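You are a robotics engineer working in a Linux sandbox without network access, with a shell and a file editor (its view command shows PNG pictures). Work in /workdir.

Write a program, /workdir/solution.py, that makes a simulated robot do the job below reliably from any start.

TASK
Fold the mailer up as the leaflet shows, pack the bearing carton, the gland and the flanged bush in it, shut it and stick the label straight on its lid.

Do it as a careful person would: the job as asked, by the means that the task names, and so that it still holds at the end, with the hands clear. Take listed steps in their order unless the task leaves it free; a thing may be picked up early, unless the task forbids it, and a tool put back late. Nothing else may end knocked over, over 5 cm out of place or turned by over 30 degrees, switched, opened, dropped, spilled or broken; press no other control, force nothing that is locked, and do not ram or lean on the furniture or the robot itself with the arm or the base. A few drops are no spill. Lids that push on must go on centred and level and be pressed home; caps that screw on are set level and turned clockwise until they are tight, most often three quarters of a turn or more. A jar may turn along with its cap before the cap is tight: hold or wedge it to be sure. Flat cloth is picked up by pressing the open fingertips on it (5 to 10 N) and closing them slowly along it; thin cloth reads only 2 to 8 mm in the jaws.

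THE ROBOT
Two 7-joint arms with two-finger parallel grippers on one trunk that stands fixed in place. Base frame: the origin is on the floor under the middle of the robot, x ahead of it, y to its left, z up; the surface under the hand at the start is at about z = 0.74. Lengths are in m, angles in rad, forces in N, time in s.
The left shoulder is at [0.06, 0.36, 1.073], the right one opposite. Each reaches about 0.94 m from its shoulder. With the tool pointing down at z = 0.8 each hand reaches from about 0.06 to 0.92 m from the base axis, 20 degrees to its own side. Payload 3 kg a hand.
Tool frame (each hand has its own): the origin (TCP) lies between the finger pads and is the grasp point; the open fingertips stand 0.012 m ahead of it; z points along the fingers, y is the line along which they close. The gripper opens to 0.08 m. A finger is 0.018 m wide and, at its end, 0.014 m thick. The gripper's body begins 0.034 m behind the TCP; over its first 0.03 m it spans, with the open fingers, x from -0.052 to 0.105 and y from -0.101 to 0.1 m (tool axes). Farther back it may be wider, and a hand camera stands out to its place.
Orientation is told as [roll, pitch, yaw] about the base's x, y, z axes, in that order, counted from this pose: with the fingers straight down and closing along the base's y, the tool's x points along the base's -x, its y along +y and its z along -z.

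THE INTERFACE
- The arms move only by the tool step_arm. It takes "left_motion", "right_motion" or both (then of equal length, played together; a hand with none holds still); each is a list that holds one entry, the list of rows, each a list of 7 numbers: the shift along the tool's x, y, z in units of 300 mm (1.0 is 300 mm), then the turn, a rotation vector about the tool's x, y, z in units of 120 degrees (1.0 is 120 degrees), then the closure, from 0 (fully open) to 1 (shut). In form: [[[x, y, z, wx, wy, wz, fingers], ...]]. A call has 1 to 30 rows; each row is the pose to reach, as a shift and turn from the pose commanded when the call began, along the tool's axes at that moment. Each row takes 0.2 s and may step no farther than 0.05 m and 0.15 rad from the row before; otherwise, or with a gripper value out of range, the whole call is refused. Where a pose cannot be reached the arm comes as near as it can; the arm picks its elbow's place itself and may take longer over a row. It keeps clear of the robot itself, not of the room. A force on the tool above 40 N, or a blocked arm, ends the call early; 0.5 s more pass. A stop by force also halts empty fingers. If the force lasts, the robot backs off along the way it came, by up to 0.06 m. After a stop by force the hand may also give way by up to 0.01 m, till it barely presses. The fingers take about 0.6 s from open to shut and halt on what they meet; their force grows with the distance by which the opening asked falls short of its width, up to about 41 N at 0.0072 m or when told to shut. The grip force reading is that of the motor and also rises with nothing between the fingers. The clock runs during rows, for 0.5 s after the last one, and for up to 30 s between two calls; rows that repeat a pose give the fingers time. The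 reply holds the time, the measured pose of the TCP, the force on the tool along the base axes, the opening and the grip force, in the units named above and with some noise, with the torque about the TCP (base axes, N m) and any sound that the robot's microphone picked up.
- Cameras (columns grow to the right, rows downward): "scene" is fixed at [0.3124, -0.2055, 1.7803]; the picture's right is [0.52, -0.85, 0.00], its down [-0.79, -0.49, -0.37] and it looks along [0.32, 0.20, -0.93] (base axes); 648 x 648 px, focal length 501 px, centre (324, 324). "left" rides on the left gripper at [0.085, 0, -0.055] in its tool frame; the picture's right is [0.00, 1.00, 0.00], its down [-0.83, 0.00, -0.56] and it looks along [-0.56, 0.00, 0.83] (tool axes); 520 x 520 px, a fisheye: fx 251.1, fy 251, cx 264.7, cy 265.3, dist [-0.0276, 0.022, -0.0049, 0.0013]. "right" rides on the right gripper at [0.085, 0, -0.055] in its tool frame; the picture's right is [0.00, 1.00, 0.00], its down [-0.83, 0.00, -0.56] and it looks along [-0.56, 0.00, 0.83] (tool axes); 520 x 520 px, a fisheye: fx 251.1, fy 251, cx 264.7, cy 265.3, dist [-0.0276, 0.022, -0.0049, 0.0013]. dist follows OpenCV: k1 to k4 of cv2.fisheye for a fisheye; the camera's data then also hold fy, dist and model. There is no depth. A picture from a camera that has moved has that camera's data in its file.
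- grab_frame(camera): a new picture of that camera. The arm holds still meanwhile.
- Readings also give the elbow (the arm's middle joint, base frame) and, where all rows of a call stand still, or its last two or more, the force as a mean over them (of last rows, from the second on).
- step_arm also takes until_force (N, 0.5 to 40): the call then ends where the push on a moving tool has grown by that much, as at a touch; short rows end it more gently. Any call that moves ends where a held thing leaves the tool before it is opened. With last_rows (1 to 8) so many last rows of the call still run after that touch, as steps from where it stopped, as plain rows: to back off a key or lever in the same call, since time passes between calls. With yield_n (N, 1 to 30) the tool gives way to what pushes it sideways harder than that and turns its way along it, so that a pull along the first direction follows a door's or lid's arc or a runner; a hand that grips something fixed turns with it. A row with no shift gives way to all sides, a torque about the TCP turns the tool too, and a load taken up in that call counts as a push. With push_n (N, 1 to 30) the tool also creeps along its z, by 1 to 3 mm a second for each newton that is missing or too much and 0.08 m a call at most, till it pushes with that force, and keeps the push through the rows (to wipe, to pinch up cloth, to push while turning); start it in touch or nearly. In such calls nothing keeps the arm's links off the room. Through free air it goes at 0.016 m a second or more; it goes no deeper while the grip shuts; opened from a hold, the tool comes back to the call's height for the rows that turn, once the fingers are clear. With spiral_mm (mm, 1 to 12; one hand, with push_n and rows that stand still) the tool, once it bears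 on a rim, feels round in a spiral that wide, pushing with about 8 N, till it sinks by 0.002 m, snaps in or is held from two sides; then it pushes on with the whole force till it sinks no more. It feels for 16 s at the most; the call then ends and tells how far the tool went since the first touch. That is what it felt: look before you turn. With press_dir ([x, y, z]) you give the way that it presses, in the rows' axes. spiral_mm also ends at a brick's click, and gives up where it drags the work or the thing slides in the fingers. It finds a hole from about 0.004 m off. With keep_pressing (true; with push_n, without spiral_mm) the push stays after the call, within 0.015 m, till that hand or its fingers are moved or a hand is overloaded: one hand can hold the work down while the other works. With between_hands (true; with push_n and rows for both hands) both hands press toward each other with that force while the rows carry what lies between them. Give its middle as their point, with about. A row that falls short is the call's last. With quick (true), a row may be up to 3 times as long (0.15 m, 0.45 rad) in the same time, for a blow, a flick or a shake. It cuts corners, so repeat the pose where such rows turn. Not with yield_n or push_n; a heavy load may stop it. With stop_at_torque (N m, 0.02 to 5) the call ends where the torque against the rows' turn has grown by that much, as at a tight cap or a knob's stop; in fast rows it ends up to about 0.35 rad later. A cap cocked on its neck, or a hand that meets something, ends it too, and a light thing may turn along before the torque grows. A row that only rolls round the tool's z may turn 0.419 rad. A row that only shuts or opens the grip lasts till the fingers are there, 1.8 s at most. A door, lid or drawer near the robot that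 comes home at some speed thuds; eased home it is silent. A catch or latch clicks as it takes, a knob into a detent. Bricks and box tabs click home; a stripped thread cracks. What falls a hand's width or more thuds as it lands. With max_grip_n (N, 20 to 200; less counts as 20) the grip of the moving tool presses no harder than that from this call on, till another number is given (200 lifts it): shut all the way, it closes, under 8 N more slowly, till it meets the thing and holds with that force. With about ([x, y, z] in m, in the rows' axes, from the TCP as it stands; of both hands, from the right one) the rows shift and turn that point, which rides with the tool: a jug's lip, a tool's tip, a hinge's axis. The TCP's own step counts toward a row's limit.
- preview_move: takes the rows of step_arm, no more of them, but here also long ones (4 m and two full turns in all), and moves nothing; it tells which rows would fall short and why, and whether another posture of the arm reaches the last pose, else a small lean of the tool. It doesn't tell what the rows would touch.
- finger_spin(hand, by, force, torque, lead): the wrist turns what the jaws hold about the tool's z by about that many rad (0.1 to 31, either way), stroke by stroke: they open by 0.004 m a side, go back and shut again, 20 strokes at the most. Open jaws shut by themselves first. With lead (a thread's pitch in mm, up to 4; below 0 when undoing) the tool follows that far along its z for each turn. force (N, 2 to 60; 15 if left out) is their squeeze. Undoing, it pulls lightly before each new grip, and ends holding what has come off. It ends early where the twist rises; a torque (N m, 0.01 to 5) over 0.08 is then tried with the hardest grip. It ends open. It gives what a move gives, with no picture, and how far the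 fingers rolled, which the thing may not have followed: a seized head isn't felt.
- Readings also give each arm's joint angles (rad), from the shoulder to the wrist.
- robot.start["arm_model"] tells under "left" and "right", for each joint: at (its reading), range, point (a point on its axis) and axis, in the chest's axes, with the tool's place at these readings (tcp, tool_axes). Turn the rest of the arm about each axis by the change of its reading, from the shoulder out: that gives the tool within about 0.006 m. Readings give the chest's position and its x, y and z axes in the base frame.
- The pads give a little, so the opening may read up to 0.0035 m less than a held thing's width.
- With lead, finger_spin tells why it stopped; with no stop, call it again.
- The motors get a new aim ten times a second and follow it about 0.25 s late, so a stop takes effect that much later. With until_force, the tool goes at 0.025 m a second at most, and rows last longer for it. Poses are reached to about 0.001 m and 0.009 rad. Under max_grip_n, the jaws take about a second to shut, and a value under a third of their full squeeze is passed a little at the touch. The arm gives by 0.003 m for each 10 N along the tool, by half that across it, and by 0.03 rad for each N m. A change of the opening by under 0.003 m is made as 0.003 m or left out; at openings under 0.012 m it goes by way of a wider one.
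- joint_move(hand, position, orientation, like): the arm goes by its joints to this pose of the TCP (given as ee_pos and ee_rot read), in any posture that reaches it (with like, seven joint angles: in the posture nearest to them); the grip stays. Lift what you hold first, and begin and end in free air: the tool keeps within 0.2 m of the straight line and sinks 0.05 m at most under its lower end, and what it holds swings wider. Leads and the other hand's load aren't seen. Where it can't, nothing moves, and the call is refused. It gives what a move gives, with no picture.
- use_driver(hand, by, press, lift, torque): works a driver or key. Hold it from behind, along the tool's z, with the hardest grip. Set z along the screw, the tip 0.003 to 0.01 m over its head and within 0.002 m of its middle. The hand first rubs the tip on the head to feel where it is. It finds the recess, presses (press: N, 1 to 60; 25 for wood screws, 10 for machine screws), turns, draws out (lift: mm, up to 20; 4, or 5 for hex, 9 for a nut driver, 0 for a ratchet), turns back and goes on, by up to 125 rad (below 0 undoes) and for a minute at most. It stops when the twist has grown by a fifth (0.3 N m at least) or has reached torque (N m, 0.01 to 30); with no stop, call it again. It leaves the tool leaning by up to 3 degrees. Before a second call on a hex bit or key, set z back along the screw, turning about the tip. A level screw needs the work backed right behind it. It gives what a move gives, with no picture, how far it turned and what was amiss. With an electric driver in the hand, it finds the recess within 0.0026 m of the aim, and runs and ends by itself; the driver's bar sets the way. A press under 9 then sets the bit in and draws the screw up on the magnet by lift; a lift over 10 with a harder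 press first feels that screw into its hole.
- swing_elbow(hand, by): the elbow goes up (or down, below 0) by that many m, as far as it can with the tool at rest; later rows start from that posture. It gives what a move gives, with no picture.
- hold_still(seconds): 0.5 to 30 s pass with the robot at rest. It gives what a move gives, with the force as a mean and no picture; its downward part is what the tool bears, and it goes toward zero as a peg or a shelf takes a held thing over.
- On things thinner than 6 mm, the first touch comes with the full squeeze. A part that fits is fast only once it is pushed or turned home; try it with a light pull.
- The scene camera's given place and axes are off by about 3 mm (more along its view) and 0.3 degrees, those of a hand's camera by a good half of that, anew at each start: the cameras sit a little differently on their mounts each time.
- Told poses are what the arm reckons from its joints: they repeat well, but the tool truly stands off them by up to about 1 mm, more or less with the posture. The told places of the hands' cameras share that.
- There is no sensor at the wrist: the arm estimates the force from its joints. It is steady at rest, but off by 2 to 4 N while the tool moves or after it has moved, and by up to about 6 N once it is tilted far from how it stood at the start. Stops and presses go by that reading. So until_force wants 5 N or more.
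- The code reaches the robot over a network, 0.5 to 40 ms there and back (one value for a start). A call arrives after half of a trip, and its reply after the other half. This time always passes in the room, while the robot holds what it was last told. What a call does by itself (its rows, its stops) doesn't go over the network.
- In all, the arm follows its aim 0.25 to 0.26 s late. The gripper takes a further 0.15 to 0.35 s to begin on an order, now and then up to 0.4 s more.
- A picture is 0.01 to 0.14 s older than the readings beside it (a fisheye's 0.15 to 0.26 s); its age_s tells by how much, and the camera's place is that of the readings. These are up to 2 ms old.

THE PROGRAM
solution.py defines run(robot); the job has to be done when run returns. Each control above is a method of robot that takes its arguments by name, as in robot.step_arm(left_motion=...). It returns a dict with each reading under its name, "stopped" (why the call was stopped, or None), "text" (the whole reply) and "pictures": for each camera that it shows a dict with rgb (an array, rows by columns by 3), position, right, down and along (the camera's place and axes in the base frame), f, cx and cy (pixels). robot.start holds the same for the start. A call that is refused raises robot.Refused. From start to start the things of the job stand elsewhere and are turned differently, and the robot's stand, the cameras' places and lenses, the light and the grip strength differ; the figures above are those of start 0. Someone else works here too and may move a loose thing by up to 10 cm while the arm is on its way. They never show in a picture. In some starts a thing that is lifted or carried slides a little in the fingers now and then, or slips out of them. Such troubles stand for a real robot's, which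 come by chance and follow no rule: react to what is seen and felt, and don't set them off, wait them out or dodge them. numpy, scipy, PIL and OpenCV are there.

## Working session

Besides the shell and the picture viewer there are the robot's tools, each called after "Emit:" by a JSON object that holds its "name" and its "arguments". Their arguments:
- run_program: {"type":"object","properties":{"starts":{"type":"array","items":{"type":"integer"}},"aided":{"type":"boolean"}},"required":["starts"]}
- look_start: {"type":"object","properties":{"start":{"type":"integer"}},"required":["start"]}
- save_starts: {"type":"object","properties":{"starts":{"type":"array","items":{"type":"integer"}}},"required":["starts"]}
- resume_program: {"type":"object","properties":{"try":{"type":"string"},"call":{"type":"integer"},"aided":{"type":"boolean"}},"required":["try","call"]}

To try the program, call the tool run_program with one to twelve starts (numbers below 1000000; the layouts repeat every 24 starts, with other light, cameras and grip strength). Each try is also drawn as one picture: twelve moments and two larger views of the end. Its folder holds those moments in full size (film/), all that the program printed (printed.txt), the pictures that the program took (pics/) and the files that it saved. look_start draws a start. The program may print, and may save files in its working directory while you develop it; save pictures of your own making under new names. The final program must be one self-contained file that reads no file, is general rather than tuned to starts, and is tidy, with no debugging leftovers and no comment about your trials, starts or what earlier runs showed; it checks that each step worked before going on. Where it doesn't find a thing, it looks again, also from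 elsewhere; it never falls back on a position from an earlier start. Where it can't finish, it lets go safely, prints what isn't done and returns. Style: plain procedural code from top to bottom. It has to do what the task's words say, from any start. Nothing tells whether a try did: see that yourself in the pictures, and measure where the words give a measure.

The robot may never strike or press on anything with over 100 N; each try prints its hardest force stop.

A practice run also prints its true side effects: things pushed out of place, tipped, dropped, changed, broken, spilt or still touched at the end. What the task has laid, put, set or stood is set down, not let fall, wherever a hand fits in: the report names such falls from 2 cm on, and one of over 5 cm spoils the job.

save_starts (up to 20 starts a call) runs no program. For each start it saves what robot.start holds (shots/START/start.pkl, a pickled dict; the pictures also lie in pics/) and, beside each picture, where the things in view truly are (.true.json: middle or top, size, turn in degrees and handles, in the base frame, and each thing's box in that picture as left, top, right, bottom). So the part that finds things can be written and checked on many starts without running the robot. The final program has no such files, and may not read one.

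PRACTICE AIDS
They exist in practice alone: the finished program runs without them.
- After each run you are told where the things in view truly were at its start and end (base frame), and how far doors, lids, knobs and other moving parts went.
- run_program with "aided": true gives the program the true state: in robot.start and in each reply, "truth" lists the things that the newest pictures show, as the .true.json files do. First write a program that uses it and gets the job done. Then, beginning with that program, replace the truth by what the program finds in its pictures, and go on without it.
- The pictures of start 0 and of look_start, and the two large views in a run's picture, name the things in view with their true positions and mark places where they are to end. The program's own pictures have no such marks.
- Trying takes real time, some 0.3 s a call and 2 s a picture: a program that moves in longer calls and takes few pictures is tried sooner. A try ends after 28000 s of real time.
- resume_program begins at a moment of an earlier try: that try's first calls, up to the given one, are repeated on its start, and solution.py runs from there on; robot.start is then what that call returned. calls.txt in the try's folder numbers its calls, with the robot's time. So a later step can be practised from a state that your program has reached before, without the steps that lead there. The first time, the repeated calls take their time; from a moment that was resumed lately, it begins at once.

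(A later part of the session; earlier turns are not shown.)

```bash
cd /workdir; cat src/a_motion.py; cat src/dbg.py
```

```text
import re
from itertools import product

import numpy as np
import cv2
from scipy.spatial.transform import Rotation as Rot

HANDS = ('left', 'right')
SIDE = {'left': -1, 'right': 1}
OTHER = {'left': 'right', 'right': 'left'}
TABLE = 0.74
UP = np.array([0.0, 0.0, 1.0])
DOWN_POSE = np.diag([-1.0, 1.0, -1.0])
TIP = 12.0          # mm from the TCP to the fingertips
HALF_FINGER = 8.8   # mm, half a finger's width
THICK_FINGER = 14.0
S = {}


class Trouble(Exception):
    """A step that did not work."""


def check(condition, trouble):
    if not condition:
        raise Trouble(trouble)


# ---------------------------------------------------------------- geometry

def sin(a):
    return np.sin(np.radians(a))


def cos(a):
    return np.cos(np.radians(a))


def wrap(a, period=360.0):
    return (a + period / 2) % period - period / 2


def turn(axis, degrees):
    return Rot.from_rotvec(np.asarray(axis, float) * np.radians(degrees)).as_matrix()


def heading(a):
    return np.array([cos(a), sin(a), 0.0])


def place(frame, point):
    """Base position of a point (mm) of a frame (x, y, yaw) that lies on the table."""
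    return np.array([frame[0], frame[1], TABLE]) + np.asarray(point, float) @ turn(UP, frame[2]).T / 1000


def local(frame, position):
    return (np.asarray(position, float) - [frame[0], frame[1], TABLE]) @ turn(UP, frame[2]) * 1000


def tip_pose(frame, point, camera, out=0.0, lean=0.0, back=0.0, gap=0.0, depth=0.0):
    """A waypoint with the fingertips at a point of the frame, or `depth` mm beyond it.

    The hand's camera is on the side of the heading `camera`. The hand leans toward the heading `out`,
    and its axis lies `back` mm that way from the point.
    """
    way = heading(frame[2] + out)
    tilt = turn(np.cross(UP, way), lean)
    rotation = tilt @ turn(UP, frame[2] + camera + 180) @ DOWN_POSE
    return place(frame, point) + tilt @ (UP * (TIP - depth) + way * back) / 1000, rotation, gap


# ---------------------------------------------------------------- moving

def note(reply):
    S['clicks'] += sum(line.count('click') for line in reply['text'].split('\n') if line.startswith('heard'))
    S['last'] = {**S['last'], **{k: v for k, v in reply.items() if k != 'pictures'}}
    return reply


def clicks():
    """How many clicks were heard since this was last asked."""
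    count, S['clicks'] = S['clicks'], 0
    return count


def measured(hand):
    last = S['last']
    return np.array(last[hand + '_ee_pos']), Rot.from_euler('xyz', last[hand + '_ee_rot']).as_matrix() @ DOWN_POSE


def force(hand):
    return np.array(S['last'][hand + '_wrist_force'])


def opening(hand):
    return S['last'][hand + '_finger_gap'] * 1000


def adopt(hand):
    S['aim'][hand] = (*measured(hand), S['aim'][hand][2])
    S['unsure'].add(hand)


def begin(robot):
    S.update(robot=robot, last=dict(robot.start), aim={}, unsure=set(), clicks=0)
    for hand in HANDS:
        S['aim'][hand] = (*measured(hand), min(80.0, opening(hand)))


def rows_of(paths, step, swing):
    """Cuts the hands' waypoints (position, rotation, gap; None keeps a part) into rows of equal number."""
    now = {hand: S['aim'][hand] for hand in paths}
    rows = {hand: [] for hand in paths}
    for waypoints in zip(*paths.values()):
        goal = {hand: tuple(old if new is None else new for old, new in zip(now[hand], waypoint))
                for hand, waypoint in zip(paths, waypoints)}
        spin = {hand: Rot.from_matrix(now[hand][1].T @ goal[hand][1]).as_rotvec() for hand in paths}
        count = max(max(np.linalg.norm(goal[hand][0] - now[hand][0]) * 1000 / step,
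                        np.degrees(np.linalg.norm(spin[hand])) / swing) for hand in paths)
        count = max(1, int(np.ceil(count - 1e-6)))
        for hand in paths:
            (p0, r0, g0), (p1, _, g1) = now[hand], goal[hand]
            for t in np.arange(1, count + 1) / count:
                rows[hand].append((p0 + t * (p1 - p0), r0 @ Rot.from_rotvec(spin[hand] * t).as_matrix(), g0 + t * (g1 - g0)))
        now = goal
    return rows


def encode(origin, rows):
    p0, r0 = origin[:2]
    return [[[*map(float, r0.T @ (p - p0) / 0.3), *map(float, Rot.from_matrix(r0.T @ r).as_rotvec() / np.radians(120)),
              float(np.clip(1 - gap / 80, 0, 1))] for p, r, gap in rows]]


def holds_card(hand):
    return S['aim'][hand][2] == 0 and 1.5 < opening(hand) < 6


def play(paths, step=45.0, swing=8.0, again=2, **options):
    """Moves the hands through their waypoints, at most `step` mm and `swing` degrees a row. Returns why it stopped, or None.

    It carries on where the fingers have only come off something, or a hand that pinches the card felt a jolt.
    """
    rows = rows_of(paths, step, swing)
    resting = {hand: [S['aim'][hand]] for hand in HANDS if hand not in paths}
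    done, total = 0, len(rows[next(iter(paths))])
    while done < total:
        end = done + 1
        while end < min(total, done + 30) and all(
                np.abs(np.array(encode(S['aim'][hand], rows[hand][end:end + 1]))[0, 0, :6]).max() < 0.98 for hand in paths):
            end += 1
        motions = {hand + '_motion': encode(S['aim'][hand], rows[hand][done:end]) for hand in paths}
        reply = note(S['robot'].step_arm(**motions, **options))
        for hand in paths:
            S['aim'][hand] = rows[hand][end - 1]
        stop = reply['stopped'] or ('out of reach' if 'out of reach' in reply['text'] else None)
        if stop:
            report(stop, reply, options)
            overload = 'its limit' in stop
            for hand in HANDS if overload else paths:
                adopt(hand)
            where = re.search(r'row (\d+) \((left|right)', stop)
            if not (again and where and ('left the tool' in stop or overload and holds_card(where[2]))):
                return stop
            if overload and resting:
                play(resting, 3, 2, 0)
            return play({hand: rows[hand][done + int(where[1]) - 1:] for hand in paths}, step, swing, again - 1, **options)
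        done = end
    return None


def move_both(paths, **options):
    stop = play(paths, **options)
    if stop:
        raise Trouble('a move was stopped: %s' % stop)


def move(hand, *waypoints, **options):
    move_both({hand: waypoints}, **options)


def grip(hand, gap, rows=2, **options):
    move(hand, *[(None, None, gap)] * rows, **options)


def let_go(hand, gap):
    grip(hand, gap, 4)


def yaw_of(hand, position, rotation):
    """The hand's yaw (degrees), counted within what its last joint allows at that position."""
    tilt = np.cross(-rotation[:, 2], UP)
    size = np.linalg.norm(tilt)
    upright = turn(tilt / size, np.degrees(np.arctan2(size, -rotation[2, 2]))) @ rotation if size > 1e-6 else rotation
    middle = yaw_middle(hand, position)
    return middle + wrap(np.degrees(np.arctan2(-upright[1, 0], -upright[0, 0])) - middle)


def from_shoulder(hand, position):
    """Level distance (m) and heading of a position from the hand's shoulder."""
    dx, dy = position[0] - 0.06, position[1] + 0.36 * SIDE[hand]
    return np.hypot(dx, dy), np.degrees(np.arctan2(dy, dx))


def yaw_middle(hand, position):
    return from_shoulder(hand, position)[1] + 45 * SIDE[hand]


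def route(hand, goal, height):
    """Waypoints to a goal through free air: up to a height (mm, of the TCP), across, and down."""
    p0, r0, g0 = S['aim'][hand]
    p1, r1, g1 = goal
    z = TABLE + height / 1000
    y0, y1 = yaw_of(hand, p0, r0), yaw_of(hand, p1, r1)
    lean0, lean1 = (Rot.from_matrix(r @ (turn(UP, y) @ DOWN_POSE).T).as_rotvec() for r, y in ((r0, y0), (r1, y1)))
    a, b = (np.array([p[0], p[1], max(p[2], z)]) for p in (p0, p1))
    nearest = min(0.34, from_shoulder(hand, a)[0], from_shoulder(hand, b)[0])
    across = []
    for t in (1 / 3, 2 / 3, 1):
        reach, azimuth = from_shoulder(hand, a + t * (b - a))
        across.append((a + t * (b - a) + heading(azimuth) * max(0, nearest - reach),
                       Rot.from_rotvec(lean0 + t * (lean1 - lean0)).as_matrix() @ turn(UP, y0 + t * (y1 - y0)) @ DOWN_POSE, g1))
    return [(a, r0, g0)] + across + [goal]


def travel_both(goals, height=130):
    """Goes to poses in free air. After a stop, that is where the hand's aim is read anew."""
    move_both({hand: route(hand, goal, height) for hand, goal in goals.items()})
    for hand in S['unsure'] & set(goals):
        adopt(hand)
        move(hand, goals[hand])
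        S['unsure'].discard(hand)


def travel(hand, goal, height=130):
    travel_both({hand: goal}, height)


def raised(waypoint, mm):
    return waypoint[0] + UP * mm / 1000, waypoint[1], waypoint[2]


def back_off(hand):
    """Opens the fingers a little, and draws the hand back along them and up."""
    adopt(hand)
    position, rotation, _ = S['aim'][hand]
    clear = position - 0.04 * rotation[:, 2]
    play({hand: [(None, None, min(80, opening(hand) + 14))] * 4 + [(clear, None, None), (clear + 0.06 * UP, None, None)]}, step=15)


def attempt(step, frame, hand):
    """Does a step with one hand. If that is stopped, the hand backs off and the other one takes its place again."""
    hold = S['aim'][OTHER[hand]]
    try:
        step(frame, hand)
    except Trouble as trouble:
        print('Backing off, as %s.' % trouble); log('ATTEMPT', step.__name__, trouble)
        back_off(hand)
        play({OTHER[hand]: [hold]}, 12, 3)
import pickle
SHOW=('none',)
from PIL import Image
def log(*a):
    with open('log.txt', 'a') as f: f.write(' '.join(str(x) for x in a) + '\n')
def report(stop, reply, options):
    if 'until_force' not in options or 'limit' in stop or 'reach' in stop:
        log('STOP', stop[:90], [l[40:200] for l in reply['text'].split('\n') if 'out of reach' in l], [reply[h+'_joint angles'] for h in HANDS])
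def snap(cam, name=None):
    if cam != 'scene': note(S['robot'].hold_still(seconds=0.5))
    pic = note(S['robot'].grab_frame(camera=cam))['pictures'][cam]
    if name:
        pickle.dump((pic, S['last']), open(name + '.pkl', 'wb')); Image.fromarray(pic['rgb']).save(name + '.png')
    return pic
def truth(): return {t['name']: t for t in S['last'].get('truth', [])}
def tangles(): return {n[7:]: t['now'] for n, t in truth().items() if 'now' in t}
PAN = {'front wall': (None, (0, -59), (-1, 0), (0, -91.3)), 'back wall': (None, (0, 59), (1, 0), (0, 91.6)),
       'lid': ('back wall', (0, 124.1), (1, 0), (0, 181.4)), 'tuck flap': ('lid', (0, 238.7), (1, 0), (0, 267.7))}
for s_, n_ in ((1, 'right'), (-1, 'left')):
    PAN[n_ + ' outer wall'] = (None, (s_ * 98.3, 0), (0, -s_), (s_ * 131, 0))
    PAN[n_ + ' wall top'] = (n_ + ' outer wall', (s_ * 163.3, 0), (0, -s_), (s_ * 166.8, 0))
    PAN[n_ + ' inner wall'] = (n_ + ' wall top', (s_ * 170, 0), (0, -s_), (s_ * 202.2, 0))
    PAN[n_ + ' front ear'] = ('front wall', (s_ * 94.9, -92.2), (0, -s_), (s_ * 121.3, -90.1))
    PAN[n_ + ' back ear'] = ('back wall', (s_ * 94.9, 92.3), (0, -s_), (s_ * 121.3, 90.2))
    PAN[n_ + ' lid wing'] = ('lid', (s_ * 86.9, 179.9), (0, -s_), (s_ * 111, 182.1))
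def fkp(name, A, pt):
    pt = np.array(pt, float)
    while name:
        par, pv, ax, _ = PAN[name]; pv = np.array([*pv, 1.5])
        pt = pv + turn([*ax, 0.0], A[name]) @ (pt - pv); name = par
    return pt
def true_frame():
    Tt = truth(); A = tangles(); a = []; b = []
    if 'mailer' in Tt: a.append([0, 0, 1.5]); b.append(Tt['mailer']['centre'])
    for n in A:
        for key, pt, nm in (('pivot', PAN[n][1], PAN[n][0]), ('centre', PAN[n][3], n)):
            try: a.append(fkp(nm, A, [*pt, 1.5])); b.append(Tt['mailer ' + n][key])
            except KeyError: pass
    if not a: return None
    a = np.array(a)[:, :2] / 1000; b = np.array(b)[:, :2]; am = a.mean(0); bm = b.mean(0); a -= am; b = b - bm
    y = np.degrees(np.arctan2((a[:, 0] * b[:, 1] - a[:, 1] * b[:, 0]).sum(), (a * b).sum())) if np.abs(a).max() > 0.04 else Tt['mailer']['yaw']
    return (*(bm - turn(UP, y)[:2, :2] @ am), y)
def short(n): return {'lid': 'lid', 'tuck flap': 'tuck'}.get(n) or ''.join(w[0] for w in n.split())
def st(tag, F, hands=HANDS):
    out = [tag, 't%.1f' % S['last']['time']]
    for h in hands:
        out.append('%s(%.1f %.1f %.1f) F(%.0f %.0f %.0f) g%.1f' % (h[0].upper(), *local(F, measured(h)[0]), *(force(h) @ turn(UP, F[2])), opening(h)))
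    G = true_frame()
    if G: out.append('M(%.1f %.1f %.1f)' % (*local(F, [*G[:2], 0])[:2], wrap(G[2] - F[2])))
    m = truth().get('mailer')
    if m and m['tilt']: out.append('tilt%d' % m['tilt'])
    out.append(' '.join('%s=%.0f' % (short(n), a) for n, a in sorted(tangles().items()) if abs(a) >= 1.5 and (short(n) in SHOW or not SHOW)))
    out += [l[:50] for l in S['last']['text'].split('\n') if 'click' in l or 'thud' in l or 'crack' in l]
    log(*out); remember()
KEEP=('aim','mount','angles','folds','parts','frame','edge','label','work','todo')
def remember():
    with open('aims.pkl', 'ab') as f: pickle.dump((S['last']['time'], np.r_[measured('left')[0], measured('right')[0]], {k:S[k] for k in KEEP if k in S}), f)
def recall():
    import glob,os
    now = np.r_[measured('left')[0], measured('right')[0]]
    for path in sorted(glob.glob('/workdir/runs/*/aims.pkl'))[::-1]:
        f = open(path, 'rb'); best=None
        while True:
            try: t, p, aim = pickle.load(f)
            except EOFError: break
            if abs(t - S['last']['time']) < 0.35 and np.abs(p - now).max() < 0.001: best=aim
        if best:
            S.update(best); S.setdefault("folds",dict(S["angles"])); S['room']=np.load(os.path.dirname(path)+'/room.npy').astype(np.float32); np.save('room.npy',S['room'].astype(np.float16)); return
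    log('NO AIM FOUND')
def stage(steps):
    S['todo']=len(steps); np.save('room.npy',S['room'].astype(np.float16)); st('== STAGE done, %d left'%len(steps),S['frame'],[])
    if len(steps)<=STOP_AT: del steps[:]
STOP_AT=0; FIRST=None
def resumed(steps):
    if S['last']['time'] < 1: return steps
    recall(); steps=steps[len(steps)-S['todo']:]
    if FIRST: steps[0]=('first',FIRST)
    return steps
def failed(e):
    log('TROUBLE', e); st('trouble',S.get('frame',BASE)); snap('scene', 'trouble')
COUNT=[0]
def keep(pictures,tag,extra=None):
    remember(); COUNT[0]+=1; raw=[{k:v for k,v in p.items() if k in ('rgb','position','right','down','along','f','fy','cx','cy','dist','hand','age_s')} for p in pictures]
    pickle.dump((raw,S['last'],{k:S[k] for k in KEEP if k in S},extra),open('v%02d_%s.pkl'%(COUNT[0],tag),'wb')); return 'v%02d'%COUNT[0]
def mine(n): return n.replace(' flap','').replace('lid wing','wing')
def true_angles():
    A={mine(n):a for n,a in tangles().items()}; return A
def vet(pictures,frame,fitted,options,misfits):
    guess=options[int(np.argmin(misfits))]; n=keep(pictures,'mailer',options); G=true_frame(); m='fit '+'/'.join('%.0f'%(1000*v) for v in misfits)
    if not G: log(n,'t%.1f'%S['last']['time'],m,np.round(frame,4),' '.join('%s=%.0f'%(short(k),a) for k,a in fitted.items() if abs(a-guess[k])>3)); return
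    A=true_angles(); e=[*local(G,[*frame[:2],0])[:2],wrap(frame[2]-G[2])]
    log(n,''.join(p['hand'][0] for p in pictures),'t%.1f'%S['last']['time'],m,'err(%.1f %.1f %.1f)'%tuple(e),'moved %.1f'%apart(G,S.get('frame',G)),' '.join('%s=%.0f/%s'%(short(k),a,'%.0f'%A[k] if k in A else '?') for k,a in fitted.items() if (k in A and abs(A[k]-a)>4) or abs(a-guess[k])>4), 'VISION OFF' if max(abs(e[0]),abs(e[1]),3*abs(e[2]))>3 else '')
def vet_part(pictures,name,score,frame):
    n=keep(pictures,'part',name); t=truth().get(name); k=PART_CORNERS[name]
    log(n,name,'%.2f'%score,np.round(frame,3),t and 'err(%.1f %.1f %.0f) tilt %d'%(*(np.array(frame[:2])-t['centre'][:2])*1000,wrap(frame[2]-t['yaw']-90,360/k) if k else 0,t['tilt']))
def vet_label(pictures,score,frame):
    n=keep(pictures,'label'); t=truth().get('label')
    log(n,'label %.2f'%score,np.round(frame,3),t and 'err(%.1f %.1f %.1f)'%(*local((*t['centre'][:2],t['yaw']),[*frame[:2],0])[:2],wrap(frame[2]-t['yaw'])))
def where():
    T=truth(); F=true_frame() or S['frame']; log('parts',[(n[0],*np.round(local(F,T[n]['centre'])).astype(int).tolist(),T[n].get('tilt')) for n in PART_WIDTH if n in T])
def lab(tag,F):
    snap('right','label_'+tag); t=truth().get('label'); G=true_frame() or F
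    log('label',tag,'t%.1f'%S['last']['time'],'g%.1f'%opening('right'),t and (np.round(local(G,t['centre']),1).tolist(),round(float(wrap(t['yaw']-G[2])),1),t['tilt'],t['foot_top_z']),tangles().get('lid')); remember()
def hz():
    t=truth().get('mailer front wall')
    return t and round((t['handles'][0][2] if 'handles' in t else t['centre'][2])*1000-741.5,1)
def see():
    snap('scene'); snap('left'); snap('right'); return true_frame()
def tab(n='left'):
    A=tangles(); 
    try:
        b,t,i=A[n+' outer wall'],A[n+' wall top'],A[n+' inner wall']; a=b+t+i
        return ' [%.1f %.1f %.1f tabX %.1f z %.1f]'%(b,t,i,98.3+65*cos(b)+6.7*cos(b+t)+66*cos(a),1.5+65*sin(b)+6.7*sin(b+t)+66*sin(a))
    except KeyError: return ''
def tilt_of(F,h):
    R=turn(UP,F[2]).T@measured(h)[1]
    return -np.degrees(np.arctan2(R[1,2],-R[2,2]))
def walls(F):
    A=tangles(); T=truth(); bw=A.get('back wall')
    if bw is None:
        for n in ('left','right'):
            e=T.get('mailer %s back ear'%n)
            if e: a=np.array(e['axis'])*np.sign(e['axis'][2])@turn(UP,F[2]); bw=np.degrees(np.arctan2(a[2],a[1]))
    return ' fw %.1f bw %.1f'%(A.get('front wall',0),bw or 0)
```

```bash
cd /workdir; cat src/d_lid.py; cat src/e_label.py
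```

```text
# ---------------------------------------------------------------- packing

PACKING = {'gland': (-49, -22, 12, 15), 'flanged bush': (49, -22, 12, 15), 'bearing carton': (0, -2, 0, 24)}


def packing_pose(frame, name, above=0.0, gap=0.0):
    x, y, lean, z = PACKING[name]
    return tip_pose(frame, (x, y, z + above), -90, 180 if x > 0 else 0, lean, gap=gap)


def put_in(name):
    """Brings a part round the lid's wing and sets it down in the box. Tells whether it stayed in the fingers till there."""
    travel('right', look_pose(S['frame'], 'right', (60, 0, 0)), 260)
    pick_part(name)
    see_mailer(['right'])
    for height in (60, 270, 270):
        frame = S['frame']
        beside = [(*tip_pose(frame, point, -90)[:2], None) for point in ((-265, 20, 90), (-175, -12, 90))]
        if local(frame, S['aim']['left'][0])[1] > 0 or height > 60:
            move('left', *route('left', beside[0], height), beside[1])
        travel('left', packing_pose(frame, name, 70), 100)
        if not has_moved('right'):
            break
    if holds_part(name):
        play({'left': [packing_pose(frame, name, 12)]}, step=16)
        play({'left': [packing_pose(frame, name)]}, step=3); st('down', frame)
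    held = holds_part(name)
    let_go('left', opening('left') + 7)
    move('left', packing_pose(frame, name, 72, None), *beside[::-1])
    if not held:
        travel('left', tip_pose(frame, (-20, 10, 240), -90, gap=80), 260)
        see_part(name, take_pictures('left'))
        travel('left', beside[0], 260)
    return held


def in_box(name):
    x, y, _ = local(S['frame'], (*S['parts'][name][:2], TABLE))
    return abs(x) < 82 and abs(y) < 50


def pack():
    for name in PACKING:
        check(any(put_in(name) or in_box(name) for _ in range(4)), 'the %s did not get into the box' % name); where()
        del S['parts'][name]


# ---------------------------------------------------------------- the lid

LID_HINGE = np.array([0.0, 59.0, 66.6])
LID_LENGTH, TUCK_LENGTH, WING_HINGE = 114.6, 58.0, 87.0


def wing_pose(frame, hand, x, y, gap, z=128):
    """A hand that comes from its own side, with the fingers closing across the upright lid."""
    return tip_pose(frame, (SIDE[hand] * (x + 3.5), y, z), outward(hand), outward(hand), 66, gap=gap)


def fold_wing(frame, hand):
    """The front finger sweeps the wing round, and the fingers then squeeze it flat on the lid."""
    def sweep(angle, z=128):
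        return wing_pose(frame, hand, WING_HINGE + 44 * cos(angle) + MID * sin(angle),
                         LID_HINGE[1] - 44 * sin(angle) + MID * cos(angle) + THICK_FINGER + 20, 40, z)
    travel(hand, wing_pose(frame, hand, 175, 110, 40), 190)
    move(hand, sweep(-20), step=25); st('behind', frame)
    move(hand, *[sweep(angle) for angle in (0, 15, 30, 45, 60, 75, 90)], step=12); st('90', frame)
    move(hand, wing_pose(frame, hand, 62, 49, 40), step=8); st('in', frame)
    move(hand, *[wing_pose(frame, hand, 62, 58 - gap * 9 / 40, gap) for gap in (32, 24, 16, 8, 0, 0)], max_grip_n=200); st('squeezed', frame)
    check(4 < opening(hand) < 9, 'the %s wing is not folded' % hand)


def leave_wing(frame, hand):
    move(hand, *[wing_pose(frame, hand, 62, 58 - gap * 9 / 40, gap) for gap in (12, 12, 24, 40, 40)]); st('opened', frame)
    move(hand, wing_pose(frame, hand, 130, 49, 40), step=14); st('rest', frame)


def lid_point(lid, tuck, radius):
    """A point (Y, z) on the outside of the lid or its tuck, that far from the crease between them (below 0: on the lid)."""
    angle = lid + (tuck if radius > 0 else 0)
    return LID_HINGE[1:] + LID_LENGTH * np.array([-sin(lid), cos(lid)]) + [MID * cos(angle) - radius * sin(angle), MID * sin(angle) + radius * cos(angle)]


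def tuck_pose(frame, hand, point, lean, gap, back):
    return tip_pose(frame, (0, *point), outward(hand), -90, lean, back, gap)


def straddling(frame, hand, lid):
    """The fingertips on both faces of the lid's front corner."""
    front, rear = lid_point(lid, 110, 42), lid_point(lid, 110, -46)
    return tuck_pose(frame, hand, (front + rear) / 2, np.degrees(np.arctan2(*(rear - front)[::-1])), np.linalg.norm(rear - front), 0)


def fold_tuck(frame, hand):
    """The front finger sweeps the tuck over, and the rear one then closes on the lid behind it."""
    def sweep(angle, gap=76):
        back = np.interp(angle, (35, 70), (THICK_FINGER, 0)) + gap / 2
        return tuck_pose(frame, hand, lid_point(0, angle, np.interp(angle, (35, 70), (48, 42))), np.interp(angle, (-25, 35), (-8, -32)), gap, -back)
    travel(hand, sweep(-25), 275); st('behind', frame)
    move(hand, *[sweep(angle) for angle in (0, 15, 35, 55, 70)], step=10); st('70', frame)
    move(hand, *[sweep(angle) for angle in (85, 100, 110)], step=8); st('110', frame)
    move(hand, sweep(110, 66), *[straddling(frame, hand, 0)] * 3, step=6); st('straddled', frame)


def shut_lid(frame, hand):
    """The fingers swing the lid down with its tuck bent in, till the tuck is behind the front wall, and one presses it home."""
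    def pressing(lid, lean, gap=80):
        return tuck_pose(frame, hand, lid_point(lid, 0, -46), lean, gap, gap / 2)
    for lids in ((8, 16, 24, 32), (38, 44, 50), (55, 60, 64)):
        move(hand, *[straddling(frame, hand, lid) for lid in lids], step=9, swing=4); st('lid %d' % lids[-1], frame)
    move(hand, pressing(65, 20, 60), pressing(67, 10, 76), step=4, swing=4); st('open', frame)
    move(hand, *[pressing(lid, 0) for lid in (74, 80, 86, 90)], step=5, swing=4); st('lid 90', frame)
    move(hand, raised(pressing(90, 0), -3), step=1); st('pressed', frame)
    move(hand, raised(pressing(90, 0), 80), step=10); st('off', frame)


def shut():
    """Folds the wings and the tuck, each while the other hand holds the box, and shuts the lid."""
    for _ in range(3):
        travel('left', pinch_pose(S['frame'], 'left', 90, 90, 30), 100)
        if not has_moved('right'):
            break
        travel('left', look_pose(S['frame'], 'left'), 270)
    take_front_wall('left', 50, 88.5)
    if apart(S['frame'], S['work']) > 25:
        travel('right', look_pose(S['work'], 'right', (60, 0, 40)), 270)
        move('left', *[pinch_pose(frame, 'left', 88.5, 50.5) for frame in way_to_work(S['frame'])], step=12, swing=3)
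        S['frame'] = S['work']
        see_mailer(['right'])
    frame = S['frame']
    fold_wing(frame, 'right')
    leave_front_wall('left')
    fold_wing(frame, 'left')
    leave_wing(frame, 'left')
    fold_tuck(frame, 'left')
    leave_wing(frame, 'right')
    shut_lid(frame, 'left')
    travel_both({hand: look_pose(frame, hand) for hand in HANDS}, 200)
    see_mailer(HANDS, *[{'lid': lid, 'tuck': 90, 'left wing': 95, 'right wing': 95} for lid in (90, 70, 50)]); where()
    check(angle_of('lid') > 84, 'the lid did not stay shut')


# ---------------------------------------------------------------- the label

LABEL_LENGTH, LABEL_FLAP = 80.0, 26.7
LID_TOP, LID_MIDDLE = 68.3, 1.7
LABEL_TILT = 22.0


def label_roll(label):
    """The sideways lean that keeps the right hand from leaning toward its own shoulder."""
    return 32.0 if wrap(label[2] + 90 - from_shoulder('right', label)[1]) > -14 else -32.0


def label_pose(frame, roll, edge, gap, depth=15.0):
    """The label's near edge (Y, z) lies on the front finger's pad, `depth` mm from its tip."""
    lean = turn(UP, frame[2]) @ turn((1, 0, 0), LABEL_TILT) @ turn((0, 1, 0), roll)
    return (place(frame, (0, *edge)) + lean @ (0, gap / 2, TIP - depth) / 1000, lean @ turn(UP, 0 if roll > 0 else 180) @ DOWN_POSE, gap)


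def label_edge(far_edge, top, *angles):
    """Where the label's near edge is when its thirds slope up by these angles from its far edge."""
    return np.array([far_edge - LABEL_FLAP * cos(np.array(angles)).sum(), top + LABEL_FLAP * sin(np.array(angles)).sum()])


def take_label(label, hand):
    roll = label_roll(label)

    def lifting(angle, gap=70, depth=15, clear=0):
        return label_pose(label, roll, label_edge(LABEL_LENGTH / 2 - clear, FEEDER_TOP, angle, 0, 0), gap, depth)
    upright = 90 - LABEL_TILT
    travel(hand, raised(lifting(0, clear=14), 30), 170)
    move(hand, lifting(0, 70, 24, 10), lifting(0, 70, 24, 3), step=8)
    move(hand, lifting(0), lifting(20), step=4)
    move(hand, lifting(40), lifting(55), lifting(upright), step=5)
    move(hand, *[lifting(upright, gap) for gap in (56, 42, 28, 16, 8, 0, 0, 0)], max_grip_n=20)
    for angles in ((upright, 30, 0), (upright, 50, 25), (upright, upright, upright)):
        move(hand, label_pose(label, roll, label_edge(LABEL_LENGTH / 2 - 8, FEEDER_TOP, *angles), 0), step=8)
    move(hand, raised(S['aim'][hand], 30))


def lay_label(roll):
    """Sets the label's far edge on the lid, lays it down from there, and draws the fingers off its near edge."""
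    def laying(*angles, gap=0):
        return label_pose(S['frame'], roll, label_edge(LID_MIDDLE + LABEL_LENGTH / 2, LID_TOP, *angles), gap)
    upright = 90 - LABEL_TILT
    for _ in range(3):
        travel('right', raised(laying(upright, upright, upright), 30), 185)
        if not has_moved('right'):
            break
    move('right', raised(laying(upright, upright, upright), 10), step=10)
    for angles in ((upright, upright, upright), (upright, 58, 45), (upright, 45, 20), (upright, 25, 0), (upright, 2, 0)):
        move('right', laying(*angles), step=6)
    move('right', *[laying(upright, 2, 0, gap=gap) for gap in (14, 14, 30, 30)])
    move('right', laying(52, 2, 0, gap=30), step=5)
    position, rotation, _ = S['aim']['right']
    move('right', (position + heading(S['frame'][2] - 90) * 0.025, rotation, 60), step=5)
    move('right', raised(S['aim']['right'], 40))


def press_label(frame):
    travel('right', tip_pose(frame, (0, 0, LID_TOP + 25), -90), 110)
    for gap, y in product((0, 26), (0, 27, -27)):
        down = [tip_pose(frame, (0, LID_MIDDLE + y, LID_TOP + z), -90, gap=gap) for z in (4, 1, -1, -3, -5, -7, -7, 4)]
        move('right', *down, step=12)


def fetch_label():
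    """Peels the label off its feeder with the right hand. Returns where it lay."""
    for _ in range(3):
        label = S['label']
        travel('right', tip_pose((max(0.4, label[0] + 0.03), label[1], 0), (0, 0, FEEDER_TOP + 110), 180, gap=80), 200)
        label = see_label(take_pictures('right'), label, 0.03)
        attempt(take_label, label, 'right')
        pictures = take_pictures('right'); keep(pictures, 'taken'); log('share', share_of(pictures, 'white', label, 0.8 * LABEL_OUTLINE + UP * FEEDER_TOP)); lab('taken', label)
        if S['aim']['right'][2] == 0 and share_of(pictures, 'white', label, 0.8 * LABEL_OUTLINE + UP * FEEDER_TOP) < 0.7:
            return label
    raise Trouble('the label did not come off its feeder')


def stick_label():
    travel('left', rest_pose('left'), 250)
    lay_label(label_roll(fetch_label())); lab('laid', S['frame'])
    for _ in range(3):
        press_label(S['frame'])
        travel('right', tip_pose(S['frame'], (0, 50, 190), -90, gap=80), 200)
        if not has_moved('right'):
            break
    middle = (*place(S['frame'], (0, LID_MIDDLE, 0))[:2], S['frame'][2])
    pictures = take_pictures('right'); keep(pictures, 'onlid')
    score, label = fit_label(pictures, middle, LID_TOP, (14, 10, 7, 5, 3, 2)); log('on lid %.2f' % score, np.round(local(middle, (*label[:2], TABLE)), 1), round(label[2] - middle[2], 1)); lab('pressed', S['frame'])
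    check(score > 0.8 and abs(label[2] - middle[2]) < 8, 'the label does not lie straight on the lid')


# ---------------------------------------------------------------- the job

def stand_clear():
    """Sets down a part that is still held, lets go, and takes the hands away."""
    for hand in HANDS:
        position, rotation = measured(hand)
        if S['aim'][hand][2] == 0 and opening(hand) > 20:
            adopt(hand)
            play({hand: [(np.array([*position[:2], TABLE + (GRASP_HEIGHT + TIP) / 1000]), rotation, 0)]}, step=5, until_force=8)
        if position[2] < TABLE + 0.19:
            back_off(hand)
    play({hand: route(hand, rest_pose(hand), 270) for hand in HANDS})


def run(robot):
    begin(robot)
    steps = [('finding the things', survey), ('raising the front wall', bring_to_work), ('folding the mailer up', erect),
             ('packing the parts', pack), ('shutting the lid', shut), ('sticking the label on', stick_label)]; steps = resumed(steps)
    try:
        while steps:
            steps[0][1]()
            del steps[0]; stage(steps)
        print('The mailer is folded, packed, shut and labelled.')
    except (Trouble, robot.Refused) as trouble:
        print('Stopped, as %s. Not done: %s.' % (trouble, ', '.join(name for name, _ in steps))); failed(trouble); return
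    stand_clear()
```

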